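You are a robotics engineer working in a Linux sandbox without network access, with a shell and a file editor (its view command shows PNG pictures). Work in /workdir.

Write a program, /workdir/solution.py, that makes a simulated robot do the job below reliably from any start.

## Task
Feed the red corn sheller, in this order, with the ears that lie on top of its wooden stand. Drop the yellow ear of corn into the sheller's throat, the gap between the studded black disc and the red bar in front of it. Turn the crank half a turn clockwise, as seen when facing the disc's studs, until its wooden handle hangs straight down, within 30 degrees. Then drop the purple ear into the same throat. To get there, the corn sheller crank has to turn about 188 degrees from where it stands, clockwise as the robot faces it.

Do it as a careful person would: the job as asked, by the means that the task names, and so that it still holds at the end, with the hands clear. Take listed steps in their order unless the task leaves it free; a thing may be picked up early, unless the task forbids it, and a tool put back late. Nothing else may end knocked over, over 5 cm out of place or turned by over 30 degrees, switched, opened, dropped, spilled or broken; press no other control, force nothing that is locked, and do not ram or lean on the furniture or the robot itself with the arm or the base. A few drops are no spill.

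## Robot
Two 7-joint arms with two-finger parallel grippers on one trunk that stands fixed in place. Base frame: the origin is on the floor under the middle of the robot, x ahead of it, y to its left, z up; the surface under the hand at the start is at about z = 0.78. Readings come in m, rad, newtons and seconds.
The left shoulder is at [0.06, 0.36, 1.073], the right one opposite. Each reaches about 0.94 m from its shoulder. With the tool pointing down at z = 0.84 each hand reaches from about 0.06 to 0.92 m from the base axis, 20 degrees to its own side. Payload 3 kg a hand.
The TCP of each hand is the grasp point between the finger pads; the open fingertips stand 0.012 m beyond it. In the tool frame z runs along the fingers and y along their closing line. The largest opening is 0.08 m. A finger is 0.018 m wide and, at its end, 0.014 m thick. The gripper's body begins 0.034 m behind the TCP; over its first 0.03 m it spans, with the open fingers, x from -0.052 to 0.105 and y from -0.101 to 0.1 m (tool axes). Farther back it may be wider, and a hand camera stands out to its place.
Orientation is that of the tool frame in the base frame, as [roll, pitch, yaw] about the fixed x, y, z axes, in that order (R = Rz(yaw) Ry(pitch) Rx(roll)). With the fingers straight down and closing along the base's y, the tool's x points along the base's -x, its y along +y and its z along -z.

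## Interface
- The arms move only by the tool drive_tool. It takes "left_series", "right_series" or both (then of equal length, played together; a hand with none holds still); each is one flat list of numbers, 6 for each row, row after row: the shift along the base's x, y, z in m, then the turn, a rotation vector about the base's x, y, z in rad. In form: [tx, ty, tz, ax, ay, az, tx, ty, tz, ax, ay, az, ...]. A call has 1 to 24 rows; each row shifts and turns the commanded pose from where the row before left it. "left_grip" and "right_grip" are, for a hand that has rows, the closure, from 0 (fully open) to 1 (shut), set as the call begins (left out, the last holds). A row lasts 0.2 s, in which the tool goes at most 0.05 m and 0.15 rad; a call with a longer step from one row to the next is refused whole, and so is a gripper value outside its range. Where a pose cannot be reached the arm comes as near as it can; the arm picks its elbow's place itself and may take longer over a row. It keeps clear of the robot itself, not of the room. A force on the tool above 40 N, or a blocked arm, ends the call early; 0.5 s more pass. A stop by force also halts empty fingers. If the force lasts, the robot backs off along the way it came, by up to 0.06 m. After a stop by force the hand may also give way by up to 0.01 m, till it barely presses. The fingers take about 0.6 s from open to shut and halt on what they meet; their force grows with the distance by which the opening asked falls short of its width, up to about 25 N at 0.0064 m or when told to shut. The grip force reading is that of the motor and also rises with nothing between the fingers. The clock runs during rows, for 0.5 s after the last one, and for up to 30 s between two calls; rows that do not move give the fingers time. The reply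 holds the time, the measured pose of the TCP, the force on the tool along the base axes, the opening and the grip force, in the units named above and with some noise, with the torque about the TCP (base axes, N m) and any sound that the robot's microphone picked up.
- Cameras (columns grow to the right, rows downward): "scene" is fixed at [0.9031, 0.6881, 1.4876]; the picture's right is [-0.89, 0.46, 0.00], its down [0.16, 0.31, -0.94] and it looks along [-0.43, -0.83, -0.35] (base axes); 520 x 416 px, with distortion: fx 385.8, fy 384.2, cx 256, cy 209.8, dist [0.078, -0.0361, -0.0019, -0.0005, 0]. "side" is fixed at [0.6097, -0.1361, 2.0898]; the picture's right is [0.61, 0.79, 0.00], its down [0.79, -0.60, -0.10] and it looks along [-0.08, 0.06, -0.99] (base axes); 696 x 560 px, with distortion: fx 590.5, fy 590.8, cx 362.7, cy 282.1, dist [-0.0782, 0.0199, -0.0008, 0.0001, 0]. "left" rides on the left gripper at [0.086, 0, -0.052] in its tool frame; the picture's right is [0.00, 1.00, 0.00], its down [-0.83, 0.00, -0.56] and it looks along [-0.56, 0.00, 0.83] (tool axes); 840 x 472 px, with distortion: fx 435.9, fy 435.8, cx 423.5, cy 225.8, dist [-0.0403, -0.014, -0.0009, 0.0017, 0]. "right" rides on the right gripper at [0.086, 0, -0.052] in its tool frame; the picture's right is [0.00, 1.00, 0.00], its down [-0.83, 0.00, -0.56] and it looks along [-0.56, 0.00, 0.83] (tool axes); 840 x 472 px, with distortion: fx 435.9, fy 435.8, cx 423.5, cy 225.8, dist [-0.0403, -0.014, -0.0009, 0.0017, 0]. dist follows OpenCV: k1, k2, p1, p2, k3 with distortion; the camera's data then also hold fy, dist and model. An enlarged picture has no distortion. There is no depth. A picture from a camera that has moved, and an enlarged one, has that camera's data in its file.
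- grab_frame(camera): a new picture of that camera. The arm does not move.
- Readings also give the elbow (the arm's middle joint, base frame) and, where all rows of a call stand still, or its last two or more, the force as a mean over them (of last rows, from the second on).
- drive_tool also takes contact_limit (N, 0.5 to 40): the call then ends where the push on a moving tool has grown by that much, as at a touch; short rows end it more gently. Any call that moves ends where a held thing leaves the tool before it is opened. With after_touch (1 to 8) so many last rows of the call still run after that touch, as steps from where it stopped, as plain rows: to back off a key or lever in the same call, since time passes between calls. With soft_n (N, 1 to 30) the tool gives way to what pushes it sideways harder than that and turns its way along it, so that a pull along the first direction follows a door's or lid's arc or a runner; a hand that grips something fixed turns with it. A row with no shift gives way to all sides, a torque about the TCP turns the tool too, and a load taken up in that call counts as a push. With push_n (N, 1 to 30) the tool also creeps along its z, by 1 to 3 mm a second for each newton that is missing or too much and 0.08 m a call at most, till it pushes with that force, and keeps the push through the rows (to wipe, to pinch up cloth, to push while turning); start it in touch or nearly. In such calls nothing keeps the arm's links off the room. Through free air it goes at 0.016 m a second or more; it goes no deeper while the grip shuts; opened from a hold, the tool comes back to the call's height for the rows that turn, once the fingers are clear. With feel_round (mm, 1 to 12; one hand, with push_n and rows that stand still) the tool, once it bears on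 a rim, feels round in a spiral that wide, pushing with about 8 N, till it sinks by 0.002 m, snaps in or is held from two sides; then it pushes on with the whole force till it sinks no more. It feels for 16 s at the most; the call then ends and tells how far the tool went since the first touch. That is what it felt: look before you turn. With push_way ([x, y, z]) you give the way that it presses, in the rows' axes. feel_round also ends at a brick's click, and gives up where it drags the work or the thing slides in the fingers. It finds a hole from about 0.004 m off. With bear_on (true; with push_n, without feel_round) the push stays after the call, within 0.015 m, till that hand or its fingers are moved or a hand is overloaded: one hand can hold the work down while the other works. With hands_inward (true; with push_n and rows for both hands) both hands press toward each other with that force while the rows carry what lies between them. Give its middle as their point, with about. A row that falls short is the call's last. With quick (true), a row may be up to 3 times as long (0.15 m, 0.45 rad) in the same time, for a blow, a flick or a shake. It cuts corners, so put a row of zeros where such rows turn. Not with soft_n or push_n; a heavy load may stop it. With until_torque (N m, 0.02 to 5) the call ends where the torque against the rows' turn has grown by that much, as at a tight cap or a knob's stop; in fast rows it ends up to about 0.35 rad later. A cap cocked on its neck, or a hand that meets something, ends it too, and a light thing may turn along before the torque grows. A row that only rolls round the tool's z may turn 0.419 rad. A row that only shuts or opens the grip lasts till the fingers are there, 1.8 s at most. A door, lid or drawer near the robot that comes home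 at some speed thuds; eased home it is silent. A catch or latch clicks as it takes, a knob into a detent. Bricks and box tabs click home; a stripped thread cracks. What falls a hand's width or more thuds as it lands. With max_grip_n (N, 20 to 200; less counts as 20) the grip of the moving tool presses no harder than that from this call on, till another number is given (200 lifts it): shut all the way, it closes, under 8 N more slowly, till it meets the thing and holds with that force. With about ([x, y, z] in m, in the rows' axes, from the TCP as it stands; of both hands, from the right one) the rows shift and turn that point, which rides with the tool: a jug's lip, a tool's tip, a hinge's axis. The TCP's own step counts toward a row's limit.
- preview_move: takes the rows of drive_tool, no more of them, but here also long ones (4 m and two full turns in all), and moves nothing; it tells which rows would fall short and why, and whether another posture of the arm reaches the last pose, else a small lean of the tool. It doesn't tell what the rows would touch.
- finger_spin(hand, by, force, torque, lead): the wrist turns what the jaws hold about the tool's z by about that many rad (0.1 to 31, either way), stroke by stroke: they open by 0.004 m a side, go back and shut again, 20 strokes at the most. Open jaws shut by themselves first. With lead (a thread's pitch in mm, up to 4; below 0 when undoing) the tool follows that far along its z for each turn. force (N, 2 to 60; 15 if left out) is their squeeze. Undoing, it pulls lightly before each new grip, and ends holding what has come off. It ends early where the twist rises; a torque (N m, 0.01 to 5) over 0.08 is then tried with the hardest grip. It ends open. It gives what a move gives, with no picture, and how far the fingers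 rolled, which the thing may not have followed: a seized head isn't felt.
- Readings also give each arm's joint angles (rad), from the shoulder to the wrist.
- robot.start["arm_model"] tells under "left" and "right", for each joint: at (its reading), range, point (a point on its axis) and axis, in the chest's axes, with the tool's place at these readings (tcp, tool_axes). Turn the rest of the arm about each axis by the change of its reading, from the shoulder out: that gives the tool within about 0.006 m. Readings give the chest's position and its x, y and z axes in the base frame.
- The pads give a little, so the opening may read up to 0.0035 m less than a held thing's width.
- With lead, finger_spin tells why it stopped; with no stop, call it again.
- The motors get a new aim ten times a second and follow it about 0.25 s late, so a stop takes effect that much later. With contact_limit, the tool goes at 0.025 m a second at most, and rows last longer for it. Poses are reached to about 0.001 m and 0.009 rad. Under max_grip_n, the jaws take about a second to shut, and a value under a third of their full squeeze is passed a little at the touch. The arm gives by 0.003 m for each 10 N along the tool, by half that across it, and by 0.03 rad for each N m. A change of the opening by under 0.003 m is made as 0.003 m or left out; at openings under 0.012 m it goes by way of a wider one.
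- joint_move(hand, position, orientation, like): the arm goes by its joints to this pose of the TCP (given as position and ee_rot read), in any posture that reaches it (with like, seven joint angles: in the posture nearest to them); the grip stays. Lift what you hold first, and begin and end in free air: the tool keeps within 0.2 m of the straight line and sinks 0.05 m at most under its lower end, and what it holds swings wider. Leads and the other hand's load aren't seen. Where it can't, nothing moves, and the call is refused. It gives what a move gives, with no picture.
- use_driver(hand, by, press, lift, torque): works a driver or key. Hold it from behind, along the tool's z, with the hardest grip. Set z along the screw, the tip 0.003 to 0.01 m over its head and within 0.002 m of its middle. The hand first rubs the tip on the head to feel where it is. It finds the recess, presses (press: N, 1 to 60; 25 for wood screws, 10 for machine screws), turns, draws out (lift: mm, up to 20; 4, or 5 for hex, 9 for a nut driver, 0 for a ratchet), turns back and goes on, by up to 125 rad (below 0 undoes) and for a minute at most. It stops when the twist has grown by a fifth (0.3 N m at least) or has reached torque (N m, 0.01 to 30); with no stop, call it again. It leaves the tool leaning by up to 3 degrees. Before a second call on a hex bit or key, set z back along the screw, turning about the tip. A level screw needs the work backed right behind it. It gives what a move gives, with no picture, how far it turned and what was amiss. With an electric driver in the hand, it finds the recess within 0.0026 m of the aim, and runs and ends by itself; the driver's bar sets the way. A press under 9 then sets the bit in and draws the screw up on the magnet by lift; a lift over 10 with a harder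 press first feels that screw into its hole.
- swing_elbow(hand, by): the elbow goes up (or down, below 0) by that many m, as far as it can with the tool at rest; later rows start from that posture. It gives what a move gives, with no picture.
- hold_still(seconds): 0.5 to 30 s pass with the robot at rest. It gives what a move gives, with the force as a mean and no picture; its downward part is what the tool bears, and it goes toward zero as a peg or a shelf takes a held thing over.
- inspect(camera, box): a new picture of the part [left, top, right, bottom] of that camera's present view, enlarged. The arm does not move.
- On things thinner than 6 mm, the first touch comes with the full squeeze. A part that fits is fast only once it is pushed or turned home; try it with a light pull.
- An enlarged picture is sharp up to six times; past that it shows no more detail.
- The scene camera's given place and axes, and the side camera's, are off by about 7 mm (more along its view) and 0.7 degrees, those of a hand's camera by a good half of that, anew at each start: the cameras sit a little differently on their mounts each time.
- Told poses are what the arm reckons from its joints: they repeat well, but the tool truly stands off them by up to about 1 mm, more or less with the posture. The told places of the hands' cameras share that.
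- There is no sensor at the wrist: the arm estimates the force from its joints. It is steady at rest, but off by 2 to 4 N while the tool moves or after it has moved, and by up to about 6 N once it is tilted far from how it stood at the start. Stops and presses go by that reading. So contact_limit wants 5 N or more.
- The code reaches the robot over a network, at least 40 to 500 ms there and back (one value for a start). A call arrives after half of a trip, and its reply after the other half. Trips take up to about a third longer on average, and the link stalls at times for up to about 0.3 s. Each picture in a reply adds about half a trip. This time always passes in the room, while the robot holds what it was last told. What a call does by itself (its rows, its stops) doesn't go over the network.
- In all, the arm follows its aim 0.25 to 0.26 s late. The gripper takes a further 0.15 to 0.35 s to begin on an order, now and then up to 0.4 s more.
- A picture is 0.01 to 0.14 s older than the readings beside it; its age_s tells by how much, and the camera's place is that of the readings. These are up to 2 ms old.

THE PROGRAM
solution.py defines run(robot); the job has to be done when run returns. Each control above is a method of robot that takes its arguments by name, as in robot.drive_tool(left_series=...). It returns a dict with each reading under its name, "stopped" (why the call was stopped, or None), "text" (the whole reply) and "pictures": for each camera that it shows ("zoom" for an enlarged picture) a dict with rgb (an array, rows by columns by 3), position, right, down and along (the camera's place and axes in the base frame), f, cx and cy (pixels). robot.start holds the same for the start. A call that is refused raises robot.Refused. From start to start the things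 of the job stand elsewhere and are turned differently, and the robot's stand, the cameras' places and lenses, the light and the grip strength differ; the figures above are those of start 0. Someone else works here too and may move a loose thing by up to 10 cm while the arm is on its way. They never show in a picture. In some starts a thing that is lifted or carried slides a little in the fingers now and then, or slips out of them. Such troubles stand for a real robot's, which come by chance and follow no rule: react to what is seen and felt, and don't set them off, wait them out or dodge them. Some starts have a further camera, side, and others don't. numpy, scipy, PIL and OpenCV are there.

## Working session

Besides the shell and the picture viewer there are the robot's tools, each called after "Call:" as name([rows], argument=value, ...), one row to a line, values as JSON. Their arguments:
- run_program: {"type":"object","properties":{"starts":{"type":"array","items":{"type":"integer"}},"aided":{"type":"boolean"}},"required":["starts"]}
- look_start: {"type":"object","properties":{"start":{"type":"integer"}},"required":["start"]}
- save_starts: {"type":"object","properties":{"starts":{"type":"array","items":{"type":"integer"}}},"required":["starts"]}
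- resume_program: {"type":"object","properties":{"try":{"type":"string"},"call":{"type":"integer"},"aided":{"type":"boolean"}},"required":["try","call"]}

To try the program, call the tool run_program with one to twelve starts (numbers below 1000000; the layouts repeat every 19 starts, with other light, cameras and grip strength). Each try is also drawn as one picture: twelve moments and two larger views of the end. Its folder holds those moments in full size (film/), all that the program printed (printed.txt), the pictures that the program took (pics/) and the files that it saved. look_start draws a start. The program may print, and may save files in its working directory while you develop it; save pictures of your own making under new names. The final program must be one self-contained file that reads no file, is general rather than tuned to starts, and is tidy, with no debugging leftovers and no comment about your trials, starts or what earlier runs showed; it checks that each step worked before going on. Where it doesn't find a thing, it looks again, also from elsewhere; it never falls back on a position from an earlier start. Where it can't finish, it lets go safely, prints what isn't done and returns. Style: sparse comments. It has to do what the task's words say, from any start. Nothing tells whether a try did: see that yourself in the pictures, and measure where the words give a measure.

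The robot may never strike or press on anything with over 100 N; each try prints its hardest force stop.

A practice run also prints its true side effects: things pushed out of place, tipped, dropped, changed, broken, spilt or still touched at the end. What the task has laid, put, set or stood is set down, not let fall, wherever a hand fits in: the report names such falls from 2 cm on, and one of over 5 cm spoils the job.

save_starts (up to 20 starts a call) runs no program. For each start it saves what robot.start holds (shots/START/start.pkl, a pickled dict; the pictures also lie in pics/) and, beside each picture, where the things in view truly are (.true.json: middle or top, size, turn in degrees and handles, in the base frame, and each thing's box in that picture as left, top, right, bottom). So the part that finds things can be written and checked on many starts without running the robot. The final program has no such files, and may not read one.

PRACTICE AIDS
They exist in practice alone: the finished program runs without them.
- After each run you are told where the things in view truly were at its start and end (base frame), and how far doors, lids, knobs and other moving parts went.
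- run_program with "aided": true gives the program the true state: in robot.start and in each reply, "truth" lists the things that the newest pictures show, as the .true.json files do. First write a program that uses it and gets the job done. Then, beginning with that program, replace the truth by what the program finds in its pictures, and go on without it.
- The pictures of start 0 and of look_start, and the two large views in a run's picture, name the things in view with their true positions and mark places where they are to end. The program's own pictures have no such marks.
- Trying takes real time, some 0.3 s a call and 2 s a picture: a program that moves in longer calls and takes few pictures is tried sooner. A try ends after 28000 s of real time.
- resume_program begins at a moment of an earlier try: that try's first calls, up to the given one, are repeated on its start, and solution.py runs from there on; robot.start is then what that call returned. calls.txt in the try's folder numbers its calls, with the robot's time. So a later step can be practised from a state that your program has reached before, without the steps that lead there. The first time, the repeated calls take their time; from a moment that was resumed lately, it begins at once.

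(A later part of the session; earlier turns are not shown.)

```bash
cd /workdir && sed -n '/read_crank/,$p' runs/014_start4/trace.txt | cut -c1-220 | head -90
```

```text
  read_crank -> None -7.9  TRUE [-0.188  0.023 -0.199]y-74.0t1 crank-8.0 [-0.116  0.351 -0.199]y-176.0t1
  search_bowl -> [ 0.635 -0.086  0.778] 
  search_ear -> [Ear(yellow,[-0.188  0.021 -0.2  ],[ 0.287 -0.958 -0.   ]),0.944] 
  search_ear -> [Ear(yellow,[-0.188  0.022 -0.199],[ 0.286 -0.958 -0.012]),0.944] 
  search_ear -> [Ear(purple,[-0.117  0.35  -0.2  ],[-0.996 -0.089 -0.   ]),0.896] 
  search_ear -> [Ear(purple,[-0.117  0.351 -0.202],[-0.996 -0.084 -0.004]),0.905] 
  search_ear -> [Ear(white,[ 0.141  0.28  -0.2  ],[-0.011 -1.    -0.   ]),0.825] 
  search_ear -> [Ear(white,[ 0.142  0.278 -0.203],[ 0.032 -0.997 -0.073]),0.827] 
survey -> None Sheller([ 0.65  -0.08   0.998],0.002,-7.9)[Ear(yellow,[-0.188  0.021 -0.2  ],[ 0.287 -0.958 -0.   ]),Ear(purple,[-0.117  0.35  -0.2  ],[-0.996 -0.089 -0.   ]),Ear(white,[ 0.141  0.28  -0.2  ],[-0.011 -1.  
    plan_carry -> [[P([-0.21   0.094  0.135],z[ 0.074 -0.248 -0.966],x[-0.277  0.925 -0.259]),P([-0.047  0.036  0.135],z[ 0.085 -0.259 -0.962],x[ 0.021  0.966 -0.258])],-1] 
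    plan_release -> P([-0.052 -0.036  0.06 ],z[ 0.084  0.259 -0.962],x[ 0.024 -0.966 -0.258]) 
  plan_grasp -> [Grasp(left,-1,0.036,[  0. -15.   0.],0.076,[-0.  0. -0.]),[ 0.266 -0.302  0.357  1.951  0.276  1.274 -0.715]] 
  travel -> True left t=30.8 P([-0.21   0.095 -0.067],z[ 0.076 -0.25  -0.965],x[-0.276  0.925 -0.261]) w=0.0801 F=[-0.9  0.7 -0.4]  
    [view 4 left]
  still_there -> Ear(yellow,[-0.187  0.023 -0.2  ],[ 0.286 -0.958 -0.001]) match [0.952,1.000]  TRUE [-0.188  0.023 -0.199]y-74.0t1 crank-8.0 [-0.116  0.351 -0.199]y-176.0t1 [ 0.141  0.28  -0.199]y-90.0t1
  grip -> 0.076 left t=32.8 P([-0.21   0.095 -0.066],z[ 0.076 -0.25  -0.965],x[-0.277  0.925 -0.261]) w=0.0759 F=[-0.7  0.4 -0.7]  
  go -> True left t=34.2 P([-0.202  0.069 -0.152],z[ 0.076 -0.248 -0.966],x[-0.276  0.925 -0.259]) w=0.0759 F=[-1.3  0.3 -0.2]  
    [view 5 left]
  still_there -> Ear(yellow,[-0.187  0.021 -0.2  ],[ 0.282 -0.959 -0.001]) match [0.936,1.000]  TRUE [-0.188  0.023 -0.199]y-74.0t1 crank-8.0 [-0.116  0.351 -0.199]y-176.0t1 [ 0.141  0.28  -0.199]y-90.0t1
  go -> True left t=37.5 P([-0.197  0.056 -0.201],z[ 0.076 -0.249 -0.966],x[-0.276  0.925 -0.26 ]) w=0.0759 F=[-0.1  1.2 -0.4]  
  grip -> 0.040 left t=39.6 P([-0.197  0.056 -0.201],z[ 0.076 -0.248 -0.966],x[-0.276  0.925 -0.259]) w=0.0398 F=[-1.   0.9 -1.3]  
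  go -> True left t=41.5 P([-0.21   0.095 -0.067],z[ 0.076 -0.247 -0.966],x[-0.277  0.925 -0.258]) w=0.0398 F=[ 1.   0.3 -2.8]  
  plan_carry -> [[P([-0.21   0.095  0.135],z[ 0.076 -0.247 -0.966],x[-0.277  0.925 -0.258]),P([-0.047  0.036  0.135],z[ 0.085 -0.259 -0.962],x[ 0.021  0.966 -0.258])],-1] 
  go -> True left t=44.9 P([-0.047  0.036  0.135],z[ 0.085 -0.262 -0.961],x[ 0.019  0.965 -0.261]) w=0.0398 F=[ 0.2  1.  -1. ]  
    [view 6 left]
  in_hand -> Ear(yellow,[-0.035 -0.     0.009],[-0.959 -0.002  0.283])   TRUE [-0.033  0.     0.008]t5
  plan_release -> P([-0.052  0.037  0.059],z[ 0.084 -0.283 -0.955],x[ 0.021  0.959 -0.283]) 
  go -> True left t=46.3 P([-0.051  0.036  0.135],z[ 0.087 -0.283 -0.955],x[ 0.018  0.959 -0.282]) w=0.0398 F=[ 0.4  1.1 -2.2]  
  go -> True left t=50.3 P([-0.051  0.037  0.058],z[ 0.087 -0.283 -0.955],x[ 0.018  0.959 -0.282]) w=0.0398 F=[ 0.  -0.4 -1.5]  
  grip -> 0.049 left t=51.7 P([-0.051  0.037  0.058],z[ 0.088 -0.283 -0.955],x[ 0.018  0.959 -0.282]) w=0.0491 F=[ 1.1  1.6 -0.1]  
  go -> True left t=55.0 P([-0.05   0.037  0.134],z[ 0.086 -0.283 -0.955],x[ 0.018  0.959 -0.282]) w=0.0488 F=[-1.2  1.4  0.2]  
  go -> True left t=56.6 P([-0.049  0.038  0.26 ],z[ 0.086 -0.283 -0.955],x[ 0.018  0.959 -0.282]) w=0.0488 F=[-0.4 -0.9 -0.7]  
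  grip -> 0.080 left t=58.0 P([-0.05   0.038  0.26 ],z[ 0.087 -0.283 -0.955],x[ 0.018  0.959 -0.282]) w=0.0799 F=[-0.8 -0.5  0.3]  
try_feeding -> None 
  travel -> True right t=64.6 P([-0.049 -0.001  0.236],z[-0.282 -0.    -0.959],x[-0.959  0.001  0.282]) w=0.0801 F=[0.1 1.9 2.9]  
  [view 7 right]
  travel -> True right t=68.2 P([ 0.031 -0.179  0.267],z[ 0.056  0.187 -0.981],x[-0.31  -0.931 -0.195]) w=0.0801 F=[-1.   1.   0.2]  
  [view 8 right]
    search_ear -> [Ear(yellow,[-0.019  0.002  0.003],[ 0.069 -0.982 -0.175]),0.823] 
  ear_at_sheller -> Ear(yellow,[-0.019  0.002  0.003],[ 0.069 -0.982 -0.175]) match [0.823,1.000]  TRUE [-0.02   0.007  0.01 ]y-89.0t4 crank-8.0 [-0.116  0.351 -0.199]y-176.0t1
find_ear -> Ear(yellow,[-0.019  0.002  0.003],[ 0.069 -0.982 -0.175]) 
  travel -> True right t=68.2 P([ 0.031 -0.179  0.267],z[ 0.056  0.187 -0.981],x[-0.31  -0.931 -0.195]) w=0.0801 F=[-1.   1.   0.2]  
  [view 9 right]
  read_crank -> None -8.0  TRUE [-0.02   0.007  0.01 ]y-89.0t4 crank-8.0 [-0.116  0.351 -0.199]y-176.0t1
    travel -> True right t=73.6 P([ 0.111 -0.051  0.262],z[ 0.239  0.489 -0.839],x[ 0.971 -0.117  0.208]) w=0.0801 F=[0.9 1.1 1.6]  
    go -> True right t=75.3 P([0.184 0.    0.186],z[ 0.243  0.482 -0.842],x[ 0.97  -0.119  0.211]) w=0.0801 F=[-0.5 -1.7  2.3]  
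    go -> True right t=77.9 P([0.194 0.021 0.148],z[ 0.241  0.482 -0.842],x[ 0.971 -0.119  0.209]) w=0.0801 F=[-1.1 -0.6 -0.1]  
    grip -> 0.027 right t=79.4 P([0.195 0.021 0.148],z[ 0.243  0.482 -0.842],x[ 0.97  -0.119  0.211]) w=0.0268 F=[-0.5  0.4  0.1]  
      arc right t=82.6 P([ 0.194 -0.093  0.117],z[ 0.235  0.954 -0.189],x[ 0.972 -0.23   0.049]) w=0.0268 F=[2.7 5.  8.1]  
      arc right t=84.8 P([ 0.194 -0.096  0.116],z[ 0.179  0.552 -0.814],x[ 0.984 -0.101  0.147]) w=0.0268 F=[ 1.7 -0.5  3.4]  
    grip -> 0.032 right t=86.2 P([ 0.195 -0.097  0.115],z[ 0.173  0.546 -0.82 ],x[ 0.985 -0.099  0.143]) w=0.0317 F=[ 1.8 -1.3  1.4]  
    grip -> 0.027 right t=87.5 P([ 0.195 -0.096  0.115],z[ 0.173  0.546 -0.82 ],x[ 0.985 -0.099  0.143]) w=0.0266 F=[ 2.5 -0.6  1.9]  
      arc right t=90.5 P([ 0.195 -0.147  0.029],z[ 0.171  0.947 -0.27 ],x[ 0.985 -0.163  0.051]) w=0.0266 F=[ 2.3 -0.3  6.1]  
      arc right t=92.9 P([ 0.195 -0.146  0.023],z[ 0.073  0.348 -0.935],x[ 0.997 -0.026  0.068]) w=0.0266 F=[-6.3 -4.7  7.2]  
    grip -> 0.032 right t=95.1 P([ 0.195 -0.146  0.022],z[ 0.072  0.348 -0.935],x[ 0.997 -0.025  0.068]) w=0.0317 F=[ 0.7 -1.9  2.9]  
    grip -> 0.027 right t=96.5 P([ 0.195 -0.146  0.022],z[ 0.072  0.347 -0.935],x[ 0.997 -0.024  0.068]) w=0.0266 F=[ 0.7 -1.8  2.9]  
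      arc right t=99.5 P([ 0.195 -0.123 -0.08 ],z[ 0.068  0.88  -0.47 ],x[ 0.998 -0.059  0.035]) w=0.0266 F=[-5.8 -4.5  3.6]  
      arc right t=102.6 P([ 0.196 -0.135 -0.084],z[ 0.007 -0.043 -0.999],x[ 1.    -0.002  0.007]) w=0.0018 F=[-13.   -4.8   3. ] stopped in row 10 (right hand): the force on the tool passed its limit at 46 N (the reading
    grip -> 0.051 right t=105.0 P([ 0.195 -0.135 -0.084],z[ 0.007 -0.044 -0.999],x[ 1.    -0.003  0.007]) w=0.0506 F=[ 0.5 -0.4  1.3]  
    go -> False right t=106.6 P([ 0.195 -0.13  -0.025],z[ 0.005 -0.044 -0.999],x[ 1.    -0.002  0.005]) w=0.0506 F=[2.4 0.7 2.6]  
    grip -> 0.080 right t=108.0 P([ 0.194 -0.132 -0.024],z[ 0.005 -0.044 -0.999],x[ 1.    -0.003  0.005]) w=0.0801 F=[1.1 0.5 3.2]  
    go -> True right t=112.0 P([ 0.031 -0.179  0.268],z[ 0.063  0.182 -0.981],x[-0.318 -0.928 -0.193]) w=0.0801 F=[0.2 0.5 0.1]  
  try_turning -> None 
  travel -> True right t=112.0 P([ 0.031 -0.179  0.268],z[ 0.063  0.182 -0.981],x[-0.318 -0.928 -0.193]) w=0.0801 F=[0.2 0.5 0.1]  
  [view 10 right]
  read_crank -> None 116.9  TRUE [-0.019  0.007  0.01 ]y-89.0t3 crank116.5 [-0.116  0.351 -0.199]y-176.0t1
    travel -> True right t=116.9 P([ 0.129 -0.225  0.262],z[ 0.067  0.836 -0.545],x[ 0.998 -0.057  0.035]) w=0.0801 F=[ 0.7 -1.6 -0.4]  
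    go -> True right t=119.7 P([ 0.192 -0.168 -0.046],z[ 0.067  0.836 -0.545],x[ 0.998 -0.057  0.036]) w=0.0801 F=[-0.6 -0.8 -1.2]  
    go -> True right t=122.3 P([ 0.195 -0.129 -0.07 ],z[ 0.067  0.836 -0.545],x[ 0.998 -0.057  0.036]) w=0.0801 F=[-0.1 -3.2 -1. ]  
    grip -> 0.026 right t=124.5 P([ 0.195 -0.128 -0.07 ],z[ 0.069  0.836 -0.544],x[ 0.998 -0.058  0.038]) w=0.0264 F=[-0.4  0.8  1.8]  
      arc right t=125.6 P([ 0.196 -0.122 -0.078],z[ 0.071  0.881 -0.468],x[ 0.997 -0.061  0.037]) w=0.0262 F=[-1.5 -3.   6.1]  
      arc right t=127.9 P([ 0.194 -0.125 -0.083],z[ 0.023  0.465 -0.885],x[ 1.    -0.018  0.016]) w=0.0022 F=[-1.5 -2.1  0.5] stopped in row 6 (right hand): the held thing left the tool; the commanded pose is now the mea
    grip -> 0.050 right t=129.4 P([ 0.194 -0.125 -0.083],z[ 0.02   0.466 -0.884],x[ 1.    -0.017  0.014]) w=0.0497 F=[-0.6 -1.9 -0.4]  
    go -> True right t=131.8 P([ 0.192 -0.191  0.041],z[ 0.02   0.466 -0.884],x[ 1.    -0.017  0.014]) w=0.0497 F=[-0.2  1.4  0.7]  
    grip -> 0.080 right t=133.2 P([ 0.192 -0.19   0.041],z[ 0.02   0.466 -0.884],x[ 1.    -0.017  0.014]) w=0.0796 F=[-0.3  1.   1.4]  
    go -> True right t=137.2 P([ 0.032 -0.177  0.267],z[ 0.063  0.178 -0.982],x[-0.312 -0.931 -0.189]) w=0.0796 F=[ 2.   0.1 -1.1]  
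  try_turning -> None 
  travel -> True right t=137.2 P([ 0.032 -0.177  0.267],z[ 0.063  0.178 -0.982],x[-0.312 -0.931 -0.189]) w=0.0796 F=[ 2.   0.1 -1.1]  
  [view 11 right]
  read_crank -> None 117.1  TRUE [-0.019  0.007  0.01 ]y-89.0t3 crank116.6 [-0.116  0.351 -0.199]y-176.0t1
    travel -> True right t=142.0 P([ 0.129 -0.224  0.261],z[ 0.072  0.836 -0.544],x[ 0.997 -0.061  0.038]) w=0.0796 F=[ 1.2 -0.6 -0.4]  
    go -> True right t=144.8 P([ 0.192 -0.167 -0.047],z[ 0.063  0.838 -0.543],x[ 0.998 -0.052  0.035]) w=0.0796 F=[ 0.5 -1.5  0.1]  
    go -> True right t=147.4 P([ 0.194 -0.129 -0.072],z[ 0.063  0.836 -0.545],x[ 0.998 -0.053  0.035]) w=0.0796 F=[ 0.1 -0.9  1.9]  
    grip -> 0.026 right t=149.2 P([ 0.194 -0.127 -0.07 ],z[ 0.065  0.84  -0.539],x[ 0.998 -0.052  0.039]) w=0.0264 F=[-0.1 -0.3  2.6]  
      arc right t=150.3 P([ 0.195 -0.122 -0.078],z[ 0.065  0.884 -0.463],x[ 0.998 -0.056  0.033]) w=0.0264 F=[-0.9 -2.3  8.7]  
      arc right t=153.2 P([ 0.194 -0.133 -0.085],z[ 0.002  0.029 -1.   ],x[ 1.    -0.002  0.002]) w=0.0018 F=[-9.   1.2  1. ] stopped in row 10 (right hand): the force on the tool passed its limit at 46 N (the readings a
    grip -> 0.050 right t=155.2 P([ 0.194 -0.134 -0.085],z[ 0.002  0.029 -1.   ],x[ 1.    -0.003  0.002]) w=0.0499 F=[ 0.1 -0.1  1.2]  
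    go -> False right t=157.0 P([ 0.193 -0.137  0.006],z[ 0.004  0.029 -1.   ],x[ 1.    -0.003  0.004]) w=0.0499 F=[1.2 0.9 2. ]  
    grip -> 0.080 right t=158.3 P([ 0.193 -0.137  0.006],z[ 0.004  0.029 -1.   ],x[ 1.    -0.003  0.004]) w=0.0801 F=[1.1 0.8 2.5]  
    go -> True right t=162.5 P([ 0.03  -0.179  0.266],z[ 0.061  0.192 -0.979],x[-0.318 -0.927 -0.202]) w=0.0801 F=[ 0.1 -1.9  1.7]  
```

```bash
cd /workdir && cat src/c_kin.py
```

```text
# ---------------------------------------------------------------- the arm's reach and bulk

@functools.lru_cache(maxsize=None)
def hand_spheres(opening):
    """Centres and radii, in the tool frame, of spheres that fill the hand."""
    s = []
    for side, x in itertools.product((-1, 1), (-0.003, 0.003)):
        for out, z, r in ((0.007, 0.006, 0.008), (0.007, -0.004, 0.008), (0.013, -0.014, 0.008), (0.018, -0.026, 0.009)):
            s.append((x, side * (opening / 2 + out), z, r))
    for y in np.linspace(-0.091, 0.091, 15):
        s += [(-0.009, y, -0.044, 0.012), (0.009, y, -0.044, 0.012)]
    for y in np.linspace(-0.08, 0.08, 9):
        s += [(0, y, -0.066, 0.025), (0, y, -0.095, 0.028)]
    for y, z in itertools.product((-0.011, 0.011), (-0.052, -0.072)):
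        s.append((-0.041, y, z, 0.015))
    s += [(0.091, 0, -0.066, 0.022), (0.065, 0, -0.077, 0.012), (0.045, 0, -0.086, 0.012), (0.05, -0.055, -0.125, 0.03)]
    s += [(0, 0, z, 0.05) for z in (-0.13, -0.16, -0.19, -0.22, -0.255)]
    return np.array(s)


class Chain:
    """Kinematics of one arm, from the robot's own description of it."""

    LINK_RADII = np.array([0.06, 0.06, 0.06, 0.035, 0.035, 0.035, 0.05, 0.06, 0.062, 0.065, 0.065, 0.065, 0.065])

    def __init__(self, start, side):
        model = start["arm_model"][side]
        chest, axes = np.array(start["chest position"]), np.array(start["chest axes"])
        self.zero = np.array(model["at"])
        self.low, self.high = np.array(model["range"]).T
        self.points = np.array(model["point"]) @ axes + chest
        self.axes = unit(np.array(model["axis"]) @ axes)
        self.tcp = np.array(model["tcp"]) @ axes + chest
        self.tool = (np.array(model["tool_axes"]) @ axes).T

    def forward(self, q):
        rotation, shift = np.eye(3), np.zeros(3)
        points, axes = np.empty((7, 3)), np.empty((7, 3))
        for i in range(7):
            points[i], axes[i] = rotation @ self.points[i] + shift, rotation @ self.axes[i]
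            rotation = rotation @ turn(self.axes[i], q[i] - self.zero[i])
            shift = points[i] - rotation @ self.points[i]
        return rotation @ self.tcp + shift, rotation @ self.tool, points, axes

    def solve(self, pose, q):
        """Joint angles near q for the pose, or None."""
        low, high = self.low + 0.04, self.high - 0.04
        low[3] = 0.62  # keeps the elbow from stretching
        for _ in range(14):
            position, rotation, points, axes = self.forward(q)
            error = np.concatenate([pose[0] - position, 0.3 * cv2.Rodrigues(pose[1] @ rotation.T)[0].ravel()])
            if error @ error < 0.0007 ** 2:
                return q
            jac = np.vstack([np.cross(axes, position - points).T, 0.3 * axes.T])
            for _ in range(2):
                step = jac.T @ np.linalg.solve(jac @ jac.T + 2e-4 * np.eye(6), error)
                stuck = ((q <= low) & (step < 0)) | ((q >= high) & (step > 0))
                if not stuck.any():
                    break
                jac[:, stuck] = 0
            q = np.clip(q + step * min(1, 0.4 / (np.abs(step).max() + 1e-9)), low, high)
        return None

    def follow(self, poses, q):
        out = []
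        for pose in poses:
            q = self.solve(pose, q)
            if q is None:
                return None
            out.append(q)
        return out

    def postures(self, pose, swings=(0,)):
        """Joint angles for the pose, with the elbow swung aside by each of these angles."""
        for swing in swings:
            for roll in (-0.8, -2.6, 1.0):
                seed = np.array([0, 0.2 + abs(swing), swing, 1.5, 0, 1.45 - abs(swing), roll])
                path = self.follow(line(self.forward(seed)[:2], pose, step=0.1, angle=0.4), seed)
                if path:
                    yield path[-1]
                    break

    def link_spheres(self, q):
        _, _, points, axes = self.forward(q)
        upper, elbow, wrist, side = points[2], points[3], points[4], axes[5]
        back = axes[4] * np.sign(axes[4] @ (elbow - wrist))
        forearm = ((0, 0), (0.04, 0), (0.072, 0), (0.092, 0.06), (0.087, 0.1), (0.08, 0.14), (0.05, 0.18), (0, 0.22), (0, 0.29))
        centres = [wrist + a * side + b * back for a, b in forearm]
        centres += [elbow + 0.05 * axes[3], elbow - 0.05 * axes[3], 0.75 * upper + 0.25 * points[0], (upper + points[0]) / 2]
        return np.column_stack([centres, self.LINK_RADII])


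def clearance(spheres, solids, table):
    centres, radii = spheres[:, :3], spheres[:, 3]
    return min([(centres[:, 2] - radii).min() - table] + [(s.distance(centres) - radii).min() for s in solids])


def carried(spheres, poses):
    return np.vstack([np.column_stack([spheres[:, :3] @ r.T + p, spheres[:, 3]]) for p, r in poses])


def backed(pose, distance):
    return pose[0] - distance * pose[1][:, 2], pose[1]


def raised(pose, height):
    return np.append(pose[0][:2], max(pose[0][2], height)), pose[1]


class Arm:
    def __init__(self, robot, side, readings):
        self.robot, self.side, self.readings = robot, side, readings
        self.chain = Chain(robot.start, side)
        picture = robot.start["pictures"][side]
        position, rotation = self.aim = self.pose
        self.camera_place = (np.array(picture["position"]) - position) @ rotation
        self.camera_axes = np.array([picture[k] for k in ("right", "down", "along")]) @ rotation
        self.rest = np.array([0.33, 0.48 if side == "left" else -0.48, 1.35]), frame(-Z, -X)

    def reading(self, name):
        return np.array(self.readings[f"{self.side}_{name}"], float)

    @property
    def pose(self):
        return self.reading("position"), Rotation.from_euler("xyz", self.reading("ee_rot")).as_matrix()

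    @property
    def joints(self):
        return self.reading("joint angles")

    @property
    def width(self):
        return float(self.reading("gripper_width"))

    def is_at(self, pose):
        position, rotation = self.pose
        return np.linalg.norm(pose[0] - position) < 0.005 and np.linalg.norm(turn_between(rotation, pose[1])) < 0.05

    def looking(self, eye, target):
        """The pose that puts the hand's camera at eye, facing the target."""
        along = unit(target - eye)
        down = frame(along, Z)[:, 0]
        rotation = np.column_stack([np.cross(down, along), down, along]) @ self.camera_axes
        rotation = frame(rotation[:, 2], rotation[:, 0])
        return eye - rotation @ self.camera_place, rotation

    def take(self, reply, aim=None):
        """Notes a call's readings, and the commanded pose that the next rows start from."""
        self.readings.update(reply)
        kept = aim and not reply["stopped"] and np.linalg.norm(aim[0] - self.pose[0]) < 0.02
        self.aim = aim if kept else self.pose

    def drive(self, poses, **options):
        """One row to each pose; False if the move was stopped."""
        for k in range(0, len(poses), 24):
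            path = [self.aim] + poses[k:k + 24]
            rows = [np.append(b[0] - a[0], turn_between(a[1], b[1])) for a, b in zip(path, path[1:])]
            self.take(self.robot.drive_tool(**{f"{self.side}_series": np.ravel(rows).tolist()}, **options), path[-1])
            if self.readings["stopped"]:
                return False
        return True

    def go(self, *poses, step=0.035, **options):
        return self.drive(polyline([self.aim, *poses], step=step), **options) and self.is_at(poses[-1])

    def feel_to(self, pose):
        return self.go(pose, step=0.005, contact_limit=TOUCH)

    def grip(self, opening):
        if abs(self.width - opening) > 0.001:
            self.drive([self.aim], **{f"{self.side}_grip": float(np.clip(1 - opening / FULL_OPENING, 0, 1))})
        return self.width

    def wait(self, seconds):
        self.take(self.robot.hold_still(seconds=seconds), self.aim)

    def way_up(self, pose, posture):
        """The pose at the free height: straight up, or drawn in toward the shoulder as far as the reach needs."""
        position, rotation = raised(pose, FREE_HEIGHT)
        inward = unit((self.chain.points[0] - position) * (1, 1, 0))
        tops = [(position + distance * inward, rotation) for distance in (0, 0.06, 0.12, 0.18)]
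        return next((top for top in tops if self.chain.follow(line(pose, top), posture)), tops[2])

    def rise(self):
        if self.pose[0][2] < FREE_HEIGHT - 0.03:
            self.go(self.way_up(self.pose, self.joints))
        if self.pose[0][2] < FREE_HEIGHT - 0.04:
            raise Trouble(f"the {self.side} hand can't rise")

    def travel(self, pose, posture=None):
        """Takes the empty hand up, across above everything, and down to the pose; False if it doesn't get there."""
        if self.is_at(pose) and posture is None:
            return True
        self.rise()
        high = raised(pose, FREE_HEIGHT)
        if posture is None:
            posture = next(self.chain.postures(high), self.joints)
        try:
            self.take(self.robot.joint_move(
                hand=self.side, position=high[0].tolist(), like=posture.tolist(),
                orientation=Rotation.from_matrix(high[1]).as_euler("xyz").tolist()))
        except self.robot.Refused:
            self.go(high)
        return self.is_at(pose) or self.is_at(high) and self.go(pose)

    def park(self):
        if not self.travel(self.rest):
            raise Trouble(f"the {self.side} hand can't get out of the way")
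```

```bash
cd /workdir && cat src/a_geom.py; cat ed.py; cat mk.sh; cat t18.py; cat src/z_dev.py
```

```text
"""Feed a hand-cranked corn sheller: yellow ear, half a turn of the crank, purple ear."""
import functools
import itertools

import cv2
import numpy as np
from scipy.ndimage import gaussian_filter1d
from scipy.spatial.transform import Rotation

X, Y, Z = np.eye(3)
DEG = np.pi / 180
SIDES = ("left", "right")
TABLE_GUESS = 0.78
WITHIN_REACH = (0.1, -0.65), (1.15, 0.65)
FREE_HEIGHT = TABLE_GUESS + 0.48  # a hand up here clears everything on the stand
FULL_OPENING = 0.08
TOUCH = 8  # N


class Trouble(Exception):
    """A step can't be finished."""


# ---------------------------------------------------------------- geometry

def unit(v):
    v = np.asarray(v, float)
    return v / (np.linalg.norm(v, axis=-1, keepdims=True) + 1e-12)


def turn(axis, angle):
    return cv2.Rodrigues(np.asarray(axis, float) * angle)[0]


def turn_between(start, end):
    return Rotation.from_matrix(end @ start.T).as_rotvec()


def wrap(angle):
    return (angle + np.pi) % (2 * np.pi) - np.pi


def frame(z, x_hint):
    z = unit(z)
    x = unit(x_hint - z * (z @ x_hint))
    return np.column_stack([x, np.cross(z, x), z])


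def line(start, end, step=0.035, angle=0.12):
    """Poses after start, up to and with end."""
    shift, spin = end[0] - start[0], turn_between(start[1], end[1])
    n = int(np.ceil(max(np.linalg.norm(shift) / step, np.linalg.norm(spin) / angle, 1)))
    return [(start[0] + shift * k / n, turn(spin, k / n) @ start[1]) for k in range(1, n + 1)]


def polyline(poses, **pace):
    return [p for a, b in zip(poses, poses[1:]) for p in line(a, b, **pace)]


class Solid:
    """A box, or a cylinder along its own x."""

    def __init__(self, name, paint, low, high, is_round=False):
        self.name, self.paint, self.is_round = name, paint, is_round
        self.centre = np.add(high, low) / 2
        self.half = np.subtract(high, low) / 2
        self.axes = np.eye(3)

    def placed(self, rotation, shift=0.0):
        out = Solid(self.name, self.paint, -self.half, self.half, self.is_round)
        out.centre, out.axes = rotation @ self.centre + shift, rotation @ self.axes
        return out

    def corners(self):
        if self.is_round:
            ring = np.arange(32) * np.pi / 16
            local = [(x, np.cos(a), np.sin(a)) for x in (-1, 1) for a in ring]
        else:
            local = list(itertools.product((-1, 1), repeat=3))
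        return (np.array(local) * self.half) @ self.axes.T + self.centre

    def distance(self, points):
        local = np.abs((points - self.centre) @ self.axes)
        if self.is_round:
            over = np.column_stack([local[:, 0], np.hypot(local[:, 1], local[:, 2])]) - self.half[:2]
        else:
            over = local - self.half
        return np.linalg.norm(np.maximum(over, 0), axis=1) + np.minimum(over.max(axis=1), 0)

    def hit(self, eye, rays):
        """How far along each ray the solid begins; inf for a miss."""
        o = (eye - self.centre) @ self.axes / self.half
        d = rays @ self.axes / self.half + 1e-12
        near, far = (-np.sign(d) - o) / d, (np.sign(d) - o) / d
        if self.is_round:
            a, b = (d[:, 1:] ** 2).sum(axis=1), d[:, 1:] @ o[1:]
            square = b * b - a * (o[1:] @ o[1:] - 1)
            root = np.sign(square) * np.sqrt(np.abs(square))
            near[:, 1:], far[:, 1:] = ((-b - root) / a)[:, None], ((-b + root) / a)[:, None]
        near, far = near.max(axis=1), far.min(axis=1)
        return np.where((near < far) & (near > 0), near, np.inf)


def rod(name, paint, x0, x1, radius, z=0.0):
    return Solid(name, paint, (x0, -radius, z - radius), (x1, radius, z + radius), True)


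# ---------------------------------------------------------------- the things

# The sheller's frame: origin in the middle of the disc's studded face, x along the shaft
# toward the crank, z up. The crank's angle is 0 with the handle up and grows clockwise.
AXLE_HEIGHT = 0.22
CRANK_RADIUS = 0.15
HANDLE_RADIUS = 0.0135
BODY = [
    Solid("cheek", "red", (-0.077, -0.099, -0.0395), (-0.0025, -0.093, 0.088)),
    Solid("cheek", "red", (-0.077, 0.093, -0.0395), (0.040, 0.099, 0.088)),
    Solid("bar", "red", (-0.0487, -0.093, -0.0015), (0.0487, 0.093, 0.0015)).placed(turn(Y, 46 * DEG), -0.0413 * X),
    Solid("post", "red", (0.023, 0.101, -0.220), (0.057, 0.130, 0.020)),
    Solid("beam", "red", (0.025, 0.000, -0.0135), (0.057, 0.101, 0.0135)),
    Solid("foot", "red", (-0.029, 0.100, -0.220), (0.090, 0.159, -0.210)),
    rod("bearing", "red", 0.017, 0.074, 0.020),
    rod("disc", "black", 0.0, 0.014, 0.0857),
    rod("shaft", "black", 0.074, 0.1425, 0.0086),
]
CRANK = [
    Solid("lever", "black", (0.129, -0.006, -0.0115), (0.1415, 0.006, 0.1615)),
    rod("handle", "wood", 0.144, 0.228, HANDLE_RADIUS, CRANK_RADIUS),
]
BOWL_PROFILE = ((0.0, 0.02, 0.066), (0.02, 0.04, 0.081), (0.04, 0.06, 0.09), (0.06, 0.077, 0.095))  # from, to, radius
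EAR_RADIUS = 0.02
EAR_PROFILE = np.array([(-0.075, 0.015), (-0.068, 0.019), (-0.05, 0.0205), (-0.015, 0.02), (0.02, 0.019),
                        (0.04, 0.0168), (0.06, 0.0132), (0.071, 0.0105), (0.075, 0.007)])  # butt to tip: place, radius


class Ear:
    """An ear of corn; its axis points to the tip."""

    name = "ear"

    def __init__(self, paint, centre, axis):
        self.paint, self.centre, self.axis = paint, np.array(centre, float), unit(axis)

    def placed(self, rotation, shift=0.0):
        return Ear(self.paint, rotation @ self.centre + shift, rotation @ self.axis)

    def relative_to(self, pose):
        return self.placed(pose[1].T, -pose[1].T @ pose[0])

    def corners(self):
        across = frame(self.axis, np.eye(3)[np.abs(self.axis).argmin()]).T
        angles = np.arange(20)[:, None] * np.pi / 10
        ring = np.cos(angles) * across[0] + np.sin(angles) * across[1]
        return np.vstack([self.centre + s * self.axis + r * ring for s, r in EAR_PROFILE])

    def spheres(self):
        places = np.linspace(-0.058, 0.062, 9)
        return np.column_stack([self.centre + places[:, None] * self.axis, np.interp(places, *EAR_PROFILE.T)])

    def distance(self, points):
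        spheres = self.spheres()
        return (np.linalg.norm(points[:, None] - spheres[:, :3], axis=2) - spheres[:, 3]).min(axis=1)


class Sheller:
    def __init__(self, origin, yaw, crank=0.0):
        self.origin, self.yaw, self.crank = np.array(origin, float), yaw, crank
        self.axes = turn(Z, yaw)
        self.table = self.origin[2] - AXLE_HEIGHT

    def point(self, *local):
        return self.axes @ local + self.origin

    def body(self):
        return [s.placed(self.axes, self.origin) for s in BODY]

    def crank_parts(self, angle=None):
        return [s.placed(self.axes @ turn(X, self.crank if angle is None else angle), self.origin) for s in CRANK]

    def solids(self):
        return self.body() + self.crank_parts()

    def swung(self, pose, angle):
        """The pose, turned about the shaft."""
        spin = turn(self.axes[:, 0], angle)
        return spin @ (pose[0] - self.origin) + self.origin, spin @ pose[1]

    def arc(self, pose, start, end):
        return [self.swung(pose, a) for a in np.linspace(start, end, 2 + int(abs(end - start) / (4 * DEG)))]

    def angle_of(self, point):
        _, y, z = (point - self.origin) @ self.axes
        return np.pi / 2 + np.arctan2(-z, -y)

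    def in_throat(self, ear):
        x, y, z = (ear.centre - self.origin) @ self.axes
        return -0.066 < x < 0.005 and abs(y) < 0.08 and -0.02 < z < 0.07


def bowl_solids(foot):
    return [rod("bowl", "yellow", *ring).placed(turn(Y, -np.pi / 2), foot) for ring in BOWL_PROFILE]
def sub(f,*pairs):
    s=open(f).read()
    for a,b in zip(pairs[::2],pairs[1::2]):
        if isinstance(a,tuple):
            i=s.index(a[0]); j=s.index(a[1],i) if a[1] else len(s); s=s[:i]+b+s[j:]
        else:
            assert a in s,a; s=s.replace(a,b)
    open(f,'w').write(s)
cd /workdir; cat src/a_geom.py src/b_see.py src/c_kin.py src/d_plan.py src/e_job.py > solution.py
[ "$1" = dev ] && cat src/z_dev.py >> solution.py
python3 -c "import solution"; wc -l solution.py
from h import *
src=open('src/d_plan.py').read(); exec(src.replace('            if most_room > 0.01','                plan_crank.info = (first_lean, along, last_lean, low, by_lever, high)\n            if most_room > 0.01'))
class R: pass
for s in (0,1,4,16):
    r=R(); r.start=pickle.load(open(f'shots/{s}/start.pkl','rb'))
    arm=Arm(r,'right',r.start)
    tr=max((json.load(open(f))['things'] for f in glob.glob(f'shots/{s}/pics/*.true.json')),key=len)
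    piv=piv_of(tr); bowl=bowl_solids(piv+[-0.015,-0.005,-0.22]); print(s,piv)
    for c,dx in itertools.product((-9,100,124),(0,0.008)):
        sh=Sheller(piv+[dx,0,0],0,c*DEG); t=time.time()
        try:
            arc,top,q=plan_crank(arm,sh,sh.body()+bowl); print('   ',c,dx,*[np.round(x,3) for x in plan_crank.info],round(time.time()-t,1))
        except Trouble as e: print('   ',c,dx,e)


# ---- development logging only
import pickle as _pk, time as _time
np.set_printoptions(precision=3, suppress=True, linewidth=220)
_print = print; _OUT = []
def print(*a): _OUT.append(" ".join(map(str, a)))
_LOG = {"views": [], "truth": None, "job": None, "stack": []}
def _fmt(x):
    j = _LOG["job"]; o = j.sheller.origin if j and j.sheller else 0
    if isinstance(x, Ear): return f"Ear({x.paint},{x.centre - (o if x.centre[2] > .3 else 0)},{x.axis})"
    if isinstance(x, Sheller): return f"Sheller({x.origin},{x.yaw:.3f},{x.crank / DEG:.1f})"
    if isinstance(x, Grasp): return f"Grasp({x.arm.side},{x.facing},{x.offset},{np.array([x.roll, x.pitch, x.skew]) / DEG},{x.opening},{x.aside})"
    if isinstance(x, tuple) and len(x) == 2 and getattr(x[1], 'shape', 0) == (3, 3): return f"P({x[0] - o},z{x[1][:, 2]},x{x[1][:, 0]})"
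    if isinstance(x, (tuple, list)): return "[" + ",".join(map(_fmt, x[:3])) + "]"
    if isinstance(x, float): return f"{x:.3f}"
    return str(x)
def _trace(owner, name, post=None):
    f = getattr(owner, name) if owner else globals()[name]
    def g(*a, **k):
        _LOG["stack"].append(name)
        try: r = f(*a, **k)
        finally: _LOG["stack"].pop()
        if not (name == "travel" and a[1] is a[0].rest or name == "go" and r and _LOG["stack"][-1:] == ["travel"]): print("  " * len(_LOG["stack"]) + name, "->", _fmt(r), post(a, r) if post else "")
        return r
    setattr(owner, name, g) if owner else globals().__setitem__(name, g)
def _arm(a, r):
    m = a[0]; R = m.readings
    return f"{m.side} t={R['t']} {_fmt(m.pose)} w={m.width} F={m.reading('force')} {R.get('stopped') or ''} {[(k, R.pop(k)) for k in list(R) if 'sound' in k or 'heard' in k] or ''}"
def _truth(a=None, r=None):
    T = _LOG["truth"]; j = _LOG["job"]
    if not T: return ""
    return "  TRUE " + " ".join(f"{np.array(t['centre']) - j.sheller.origin}y{t['yaw']}t{t['tilt']}" if 'ear' in t['name'] else f"crank{t['now'] - 180:.1f}" for t in T if 'ear' in t['name'] or 'now' in t)
def _hand(a, r):
    T = _LOG["truth"]; j = _LOG["job"]; p, R = j.arm.pose
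    return "  TRUE " + " ".join(f"{(np.array(t['centre']) - p) @ R}t{t['tilt']}" for t in T or [] if 'ear' in t['name'] and np.linalg.norm(t['centre'] - p) < 0.08)
for _n in ("go", "grip", "travel"): _trace(Arm, _n, _arm)
for _n in ("plan_grasp", "plan_release", "plan_carry", "search_bowl", "search_ear", "search_stand", "fit_sheller", "search_sheller"): _trace(None, _n)
for _n in ("ear_at_sheller", "still_there"): _trace(Job, _n, lambda a, r: f"match {_fmt(_LOG.get('match'))}" + _truth())
_trace(Job, "in_hand", _hand)
_trace(Job, "read_crank", lambda a, r: f"{a[0].sheller.crank / DEG:.1f}" + _truth())
_trace(Job, "survey", lambda a, r: _fmt(a[0].sheller) + _fmt(list(a[0].ears.values())))
for _n in ("try_feeding", "try_turning", "turn_crank", "put_back", "find_ear"): _trace(Job, _n)
_match = ear_match
def ear_match(*a):
    _LOG["match"] = r = _match(*a); return r
_drive = Arm.drive
def _d(self, *a, **k):
    r = _drive(self, *a, **k)
    if _LOG["stack"][-1] == "try_turning": print("      arc", _arm((self,), r))
    return r
Arm.drive = _d
def _view(self, camera=None):
    camera = camera or self.arm.side
    r = self.robot.grab_frame(camera=camera); p = r["pictures"][camera]
    _LOG["truth"] = r.get("truth")
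    _LOG["views"].append(dict(p, cam=camera, tag="/".join(_LOG["stack"]), truth=r.get("truth"), pose=self.arm.pose, width=self.arm.width))
    print("  " * len(_LOG["stack"]) + f"[view {len(_LOG['views']) - 1} {camera}]")
    return View(camera, p, self.mounts[camera])
Job.view = _view
_init = Job.__init__
def _i(self, robot):
    _init(self, robot); _LOG["job"] = self
Job.__init__ = _i
_run = run
def run(robot):
    try: _run(robot)
    finally:
        j = _LOG["job"]
        open("trace.txt", "w").write("\n".join(_OUT))
        [_print(l) for l in _OUT if l.startswith(("Stopped", "Both", "The hands"))]
        _print("cpu %.0f feeds %d turns %d stops %d" % (_time.process_time(), sum("try_feeding ->" in l for l in _OUT), sum("try_turning ->" in l for l in _OUT), sum("go -> False" in l for l in _OUT)))
        _pk.dump(dict(views=_LOG["views"], mounts=j.mounts, sheller=j.sheller and (j.sheller.origin, j.sheller.yaw, j.sheller.crank)), open("log.pkl", "wb"))
```

```bash
cd /workdir && for s in 10 28; do echo == $s; sed -n '/find_ear/,$p' runs/014_start$s/trace.txt | grep -E 'arc|grip|read_crank' | cut -c1-200 | head -24; done
```

```text
== 10
  read_crank -> None -8.2  TRUE [-0.02  -0.     0.009]y-89.0t48 crank-8.0 [-0.2    0.269 -0.2  ]y-131.0t1
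    grip -> 0.027 right t=91.1 P([0.195 0.021 0.148],z[ 0.246  0.293 -0.924],x[ 0.969 -0.078  0.234]) w=0.0268 F=[-0.9  1.7  0.5]  
      arc right t=94.7 P([ 0.194 -0.094  0.118],z[ 0.247  0.888 -0.389],x[ 0.969 -0.226  0.101]) w=0.0268 F=[-2.   7.8  8.4]  
      arc right t=97.1 P([ 0.195 -0.096  0.117],z[ 0.18   0.371 -0.911],x[ 0.984 -0.069  0.166]) w=0.0268 F=[-1.9  5.   4.4]  
    grip -> 0.032 right t=99.3 P([ 0.195 -0.096  0.117],z[ 0.18   0.371 -0.911],x[ 0.984 -0.069  0.166]) w=0.032 F=[0.4 1.5 1.2]  
    grip -> 0.027 right t=100.8 P([ 0.195 -0.096  0.117],z[ 0.18   0.371 -0.911],x[ 0.984 -0.069  0.166]) w=0.0268 F=[0.7 1.5 1.2]  
      arc right t=104.1 P([ 0.195 -0.147  0.029],z[ 0.173  0.873 -0.457],x[ 0.985 -0.153  0.08 ]) w=0.0268 F=[-0.6  3.4  8.2]  
      arc right t=106.6 P([ 0.195 -0.147  0.023],z[ 0.077  0.34  -0.937],x[ 0.997 -0.028  0.072]) w=0.0268 F=[-5.4 -0.9  6. ]  
    grip -> 0.032 right t=109.1 P([ 0.195 -0.147  0.023],z[ 0.077  0.34  -0.937],x[ 0.997 -0.028  0.072]) w=0.0316 F=[-0.1  1.5  1.6]  
    grip -> 0.027 right t=110.8 P([ 0.195 -0.147  0.023],z[ 0.077  0.34  -0.937],x[ 0.997 -0.028  0.072]) w=0.0268 F=[-0.1  1.5  1.6]  
      arc right t=114.0 P([ 0.196 -0.125 -0.08 ],z[ 0.077  0.88  -0.469],x[ 0.997 -0.067  0.038]) w=0.0268 F=[-1.3  0.3  8.7]  
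      arc right t=117.1 P([ 0.195 -0.134 -0.088],z[-0.004 -0.077 -0.997],x[ 1.    -0.003 -0.004]) w=0.002 F=[  2.4 -10.5 -10.7]  
    grip -> 0.032 right t=119.5 P([ 0.195 -0.134 -0.088],z[-0.    -0.077 -0.997],x[ 1.    -0.004 -0.   ]) w=0.032 F=[ 0.3  0.  -0.8]  
    grip -> 0.002 right t=121.4 P([ 0.195 -0.134 -0.088],z[-0.    -0.077 -0.997],x[ 1.    -0.004 -0.   ]) w=0.002 F=[ 0.7 -0.1 -0.7]  
    grip -> 0.050 right t=123.7 P([ 0.195 -0.134 -0.088],z[-0.    -0.077 -0.997],x[ 1.    -0.004 -0.   ]) w=0.0504 F=[ 0.8 -0.4 -0.7]  
    grip -> 0.080 right t=127.7 P([ 0.196 -0.123  0.051],z[-0.    -0.077 -0.997],x[ 1.    -0.003 -0.   ]) w=0.08 F=[ 1.7 -1.8 -0.5]  
  read_crank -> None 117.3  TRUE [-0.019 -0.001  0.009]y-89.0t45 crank117.8 [-0.2    0.269 -0.2  ]y-131.0t1
    grip -> 0.027 right t=145.5 P([ 0.196 -0.129 -0.072],z[ 0.071  0.838 -0.541],x[ 0.997 -0.061  0.037]) w=0.0268 F=[1.  4.3 5.1]  
      arc right t=147.0 P([ 0.196 -0.124 -0.08 ],z[ 0.07   0.877 -0.475],x[ 0.998 -0.061  0.035]) w=0.0268 F=[-2.2  1.3 12.8]  
      arc right t=150.0 P([ 0.195 -0.132 -0.086],z[-0.005 -0.076 -0.997],x[ 1.    -0.005 -0.005]) w=0.0216 F=[ 1.4 -4.9 -4.3]  
    grip -> 0.032 right t=152.5 P([ 0.195 -0.133 -0.091],z[-0.004 -0.077 -0.997],x[ 1.    -0.003 -0.004]) w=0.032 F=[2.  0.4 0.3]  
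    grip -> 0.002 right t=154.2 P([ 0.195 -0.133 -0.091],z[-0.004 -0.077 -0.997],x[ 1.    -0.003 -0.004]) w=0.002 F=[1.8 0.4 0.1]  
    grip -> 0.050 right t=155.9 P([ 0.195 -0.133 -0.091],z[-0.004 -0.077 -0.997],x[ 1.    -0.003 -0.004]) w=0.0496 F=[2.  0.4 0.1]  
    grip -> 0.080 right t=160.2 P([ 0.196 -0.122  0.048],z[-0.004 -0.076 -0.997],x[ 1.    -0.005 -0.004]) w=0.0796 F=[ 0.  -0.5 -2.6]  
== 28
  read_crank -> None -8.0  TRUE [-0.02   0.004  0.009]y-89.0t48 crank-8.0 [-0.22   0.287 -0.2  ]y168.0t1
    grip -> 0.027 right t=69.6 P([0.195 0.02  0.149],z[ 0.242  0.301 -0.923],x[ 0.97  -0.078  0.229]) w=0.0266 F=[-2.3 -0.6 -0.3]  
      arc right t=72.6 P([ 0.195 -0.093  0.118],z[ 0.244  0.888 -0.39 ],x[ 0.97  -0.222  0.101]) w=0.0266 F=[0.3 4.4 5.3]  
      arc right t=74.6 P([ 0.194 -0.095  0.119],z[ 0.183  0.382 -0.906],x[ 0.983 -0.071  0.168]) w=0.0268 F=[-4.1  2.5  5.2]  
    grip -> 0.032 right t=76.5 P([ 0.194 -0.095  0.119],z[ 0.183  0.382 -0.906],x[ 0.983 -0.071  0.168]) w=0.0318 F=[-2.1 -0.7  0.7]  
    grip -> 0.027 right t=77.7 P([ 0.194 -0.095  0.119],z[ 0.183  0.382 -0.906],x[ 0.983 -0.071  0.168]) w=0.0267 F=[-2.2 -0.7  0.7]  
      arc right t=80.5 P([ 0.195 -0.149  0.03 ],z[ 0.174  0.877 -0.448],x[ 0.985 -0.154  0.082]) w=0.0268 F=[-2.9 -1.7  6.7]  
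      arc right t=82.5 P([ 0.195 -0.146  0.025],z[ 0.077  0.346 -0.935],x[ 0.997 -0.03   0.071]) w=0.0267 F=[-7.5 -0.7  6.8]  
    grip -> 0.032 right t=84.2 P([ 0.195 -0.146  0.025],z[ 0.077  0.346 -0.935],x[ 0.997 -0.03   0.071]) w=0.0317 F=[-2.4 -1.   0.4]  
    grip -> 0.027 right t=85.4 P([ 0.195 -0.146  0.025],z[ 0.078  0.346 -0.935],x[ 0.997 -0.029  0.073]) w=0.0267 F=[-2.4 -0.8  0.4]  
      arc right t=88.2 P([ 0.195 -0.125 -0.079],z[ 0.078  0.881 -0.466],x[ 0.997 -0.068  0.038]) w=0.0267 F=[-6.5 -6.1  4.1]  
      arc right t=90.8 P([ 0.195 -0.131 -0.086],z[-0.003 -0.072 -0.997],x[ 1.    -0.002 -0.003]) w=0.0227 F=[ 1.3 -4.1 -6.2]  
    grip -> 0.032 right t=92.9 P([ 0.194 -0.133 -0.09 ],z[-0.007 -0.072 -0.997],x[ 1.    -0.002 -0.007]) w=0.032 F=[-1.5  0.5 -0.5]  
    grip -> 0.002 right t=94.1 P([ 0.194 -0.133 -0.091],z[-0.007 -0.072 -0.997],x[ 1.    -0.002 -0.007]) w=0.002 F=[-1.4  0.4 -0.5]  
    grip -> 0.050 right t=95.7 P([ 0.194 -0.133 -0.091],z[-0.007 -0.072 -0.997],x[ 1.    -0.002 -0.007]) w=0.05 F=[-1.4  0.4 -0.5]  
    grip -> 0.080 right t=98.9 P([ 0.195 -0.123  0.05 ],z[-0.007 -0.07  -0.998],x[ 1.     0.    -0.007]) w=0.08 F=[-1.1  0.   0.1]  
  read_crank -> None 118.7  TRUE [-0.019  0.003  0.009]y-89.0t45 crank118.4 [-0.22   0.287 -0.2  ]y168.0t1
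    grip -> 0.027 right t=113.6 P([ 0.195 -0.126 -0.074],z[ 0.069  0.853 -0.517],x[ 0.998 -0.059  0.036]) w=0.0267 F=[-1.7  0.2  2.8]  
      arc right t=114.4 P([ 0.195 -0.122 -0.08 ],z[ 0.073  0.877 -0.474],x[ 0.997 -0.063  0.037]) w=0.0267 F=[-2.6  0.3  3.3]  
      arc right t=117.1 P([ 0.195 -0.129 -0.084],z[ 0.    -0.065 -0.998],x[1. 0. 0.]) w=0.0259 F=[ 0.4 -1.5 -3.9]  
    grip -> 0.032 right t=118.7 P([ 0.195 -0.129 -0.084],z[ 0.    -0.065 -0.998],x[1. 0. 0.]) w=0.0318 F=[-1.4  0.8  0.9]  
    grip -> 0.026 right t=119.7 P([ 0.195 -0.129 -0.084],z[ 0.    -0.065 -0.998],x[1. 0. 0.]) w=0.0259 F=[-1.3  0.9  1. ]  
      arc right t=123.4 P([ 0.194 -0.002 -0.16 ],z[-0.004  0.816 -0.578],x[ 1.     0.    -0.007]) w=0.0021 F=[  1.8  -5.6 -14.4]  
    grip -> 0.051 right t=125.5 P([ 0.194 -0.002 -0.159],z[-0.005  0.818 -0.575],x[ 1.     0.002 -0.005]) w=0.0505 F=[-1.5 -1.3  0.2]  
```

```bash
cd /workdir && ls runs/014_start10 | head; grep -n -E ' (11[0-9]|12[0-3]|14[5-9]|15[0-5])\.' runs/014_start10/calls.txt | cut -c1-700 | head -30; head -5 runs/014_start10/calls.txt | cut -c1-300
```

```text
calls.txt
film
film.png
log.pkl
pics
printed.txt
solution.py
trace.txt
47:47 110.8 s drive_tool
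48:48 114.0 s drive_tool
49:49 117.1 s drive_tool
50:50 119.5 s drive_tool
51:51 121.4 s drive_tool
52:52 123.7 s drive_tool
60:60 145.5 s drive_tool
61:61 147.0 s drive_tool
62:62 150.0 s drive_tool
63:63 152.5 s drive_tool
64:64 154.2 s drive_tool
65:65 155.9 s drive_tool
1 4.4 s joint_move
2 6.1 s joint_move
3 6.7 s grab_frame
4 10.3 s joint_move
5 10.8 s grab_frame
```

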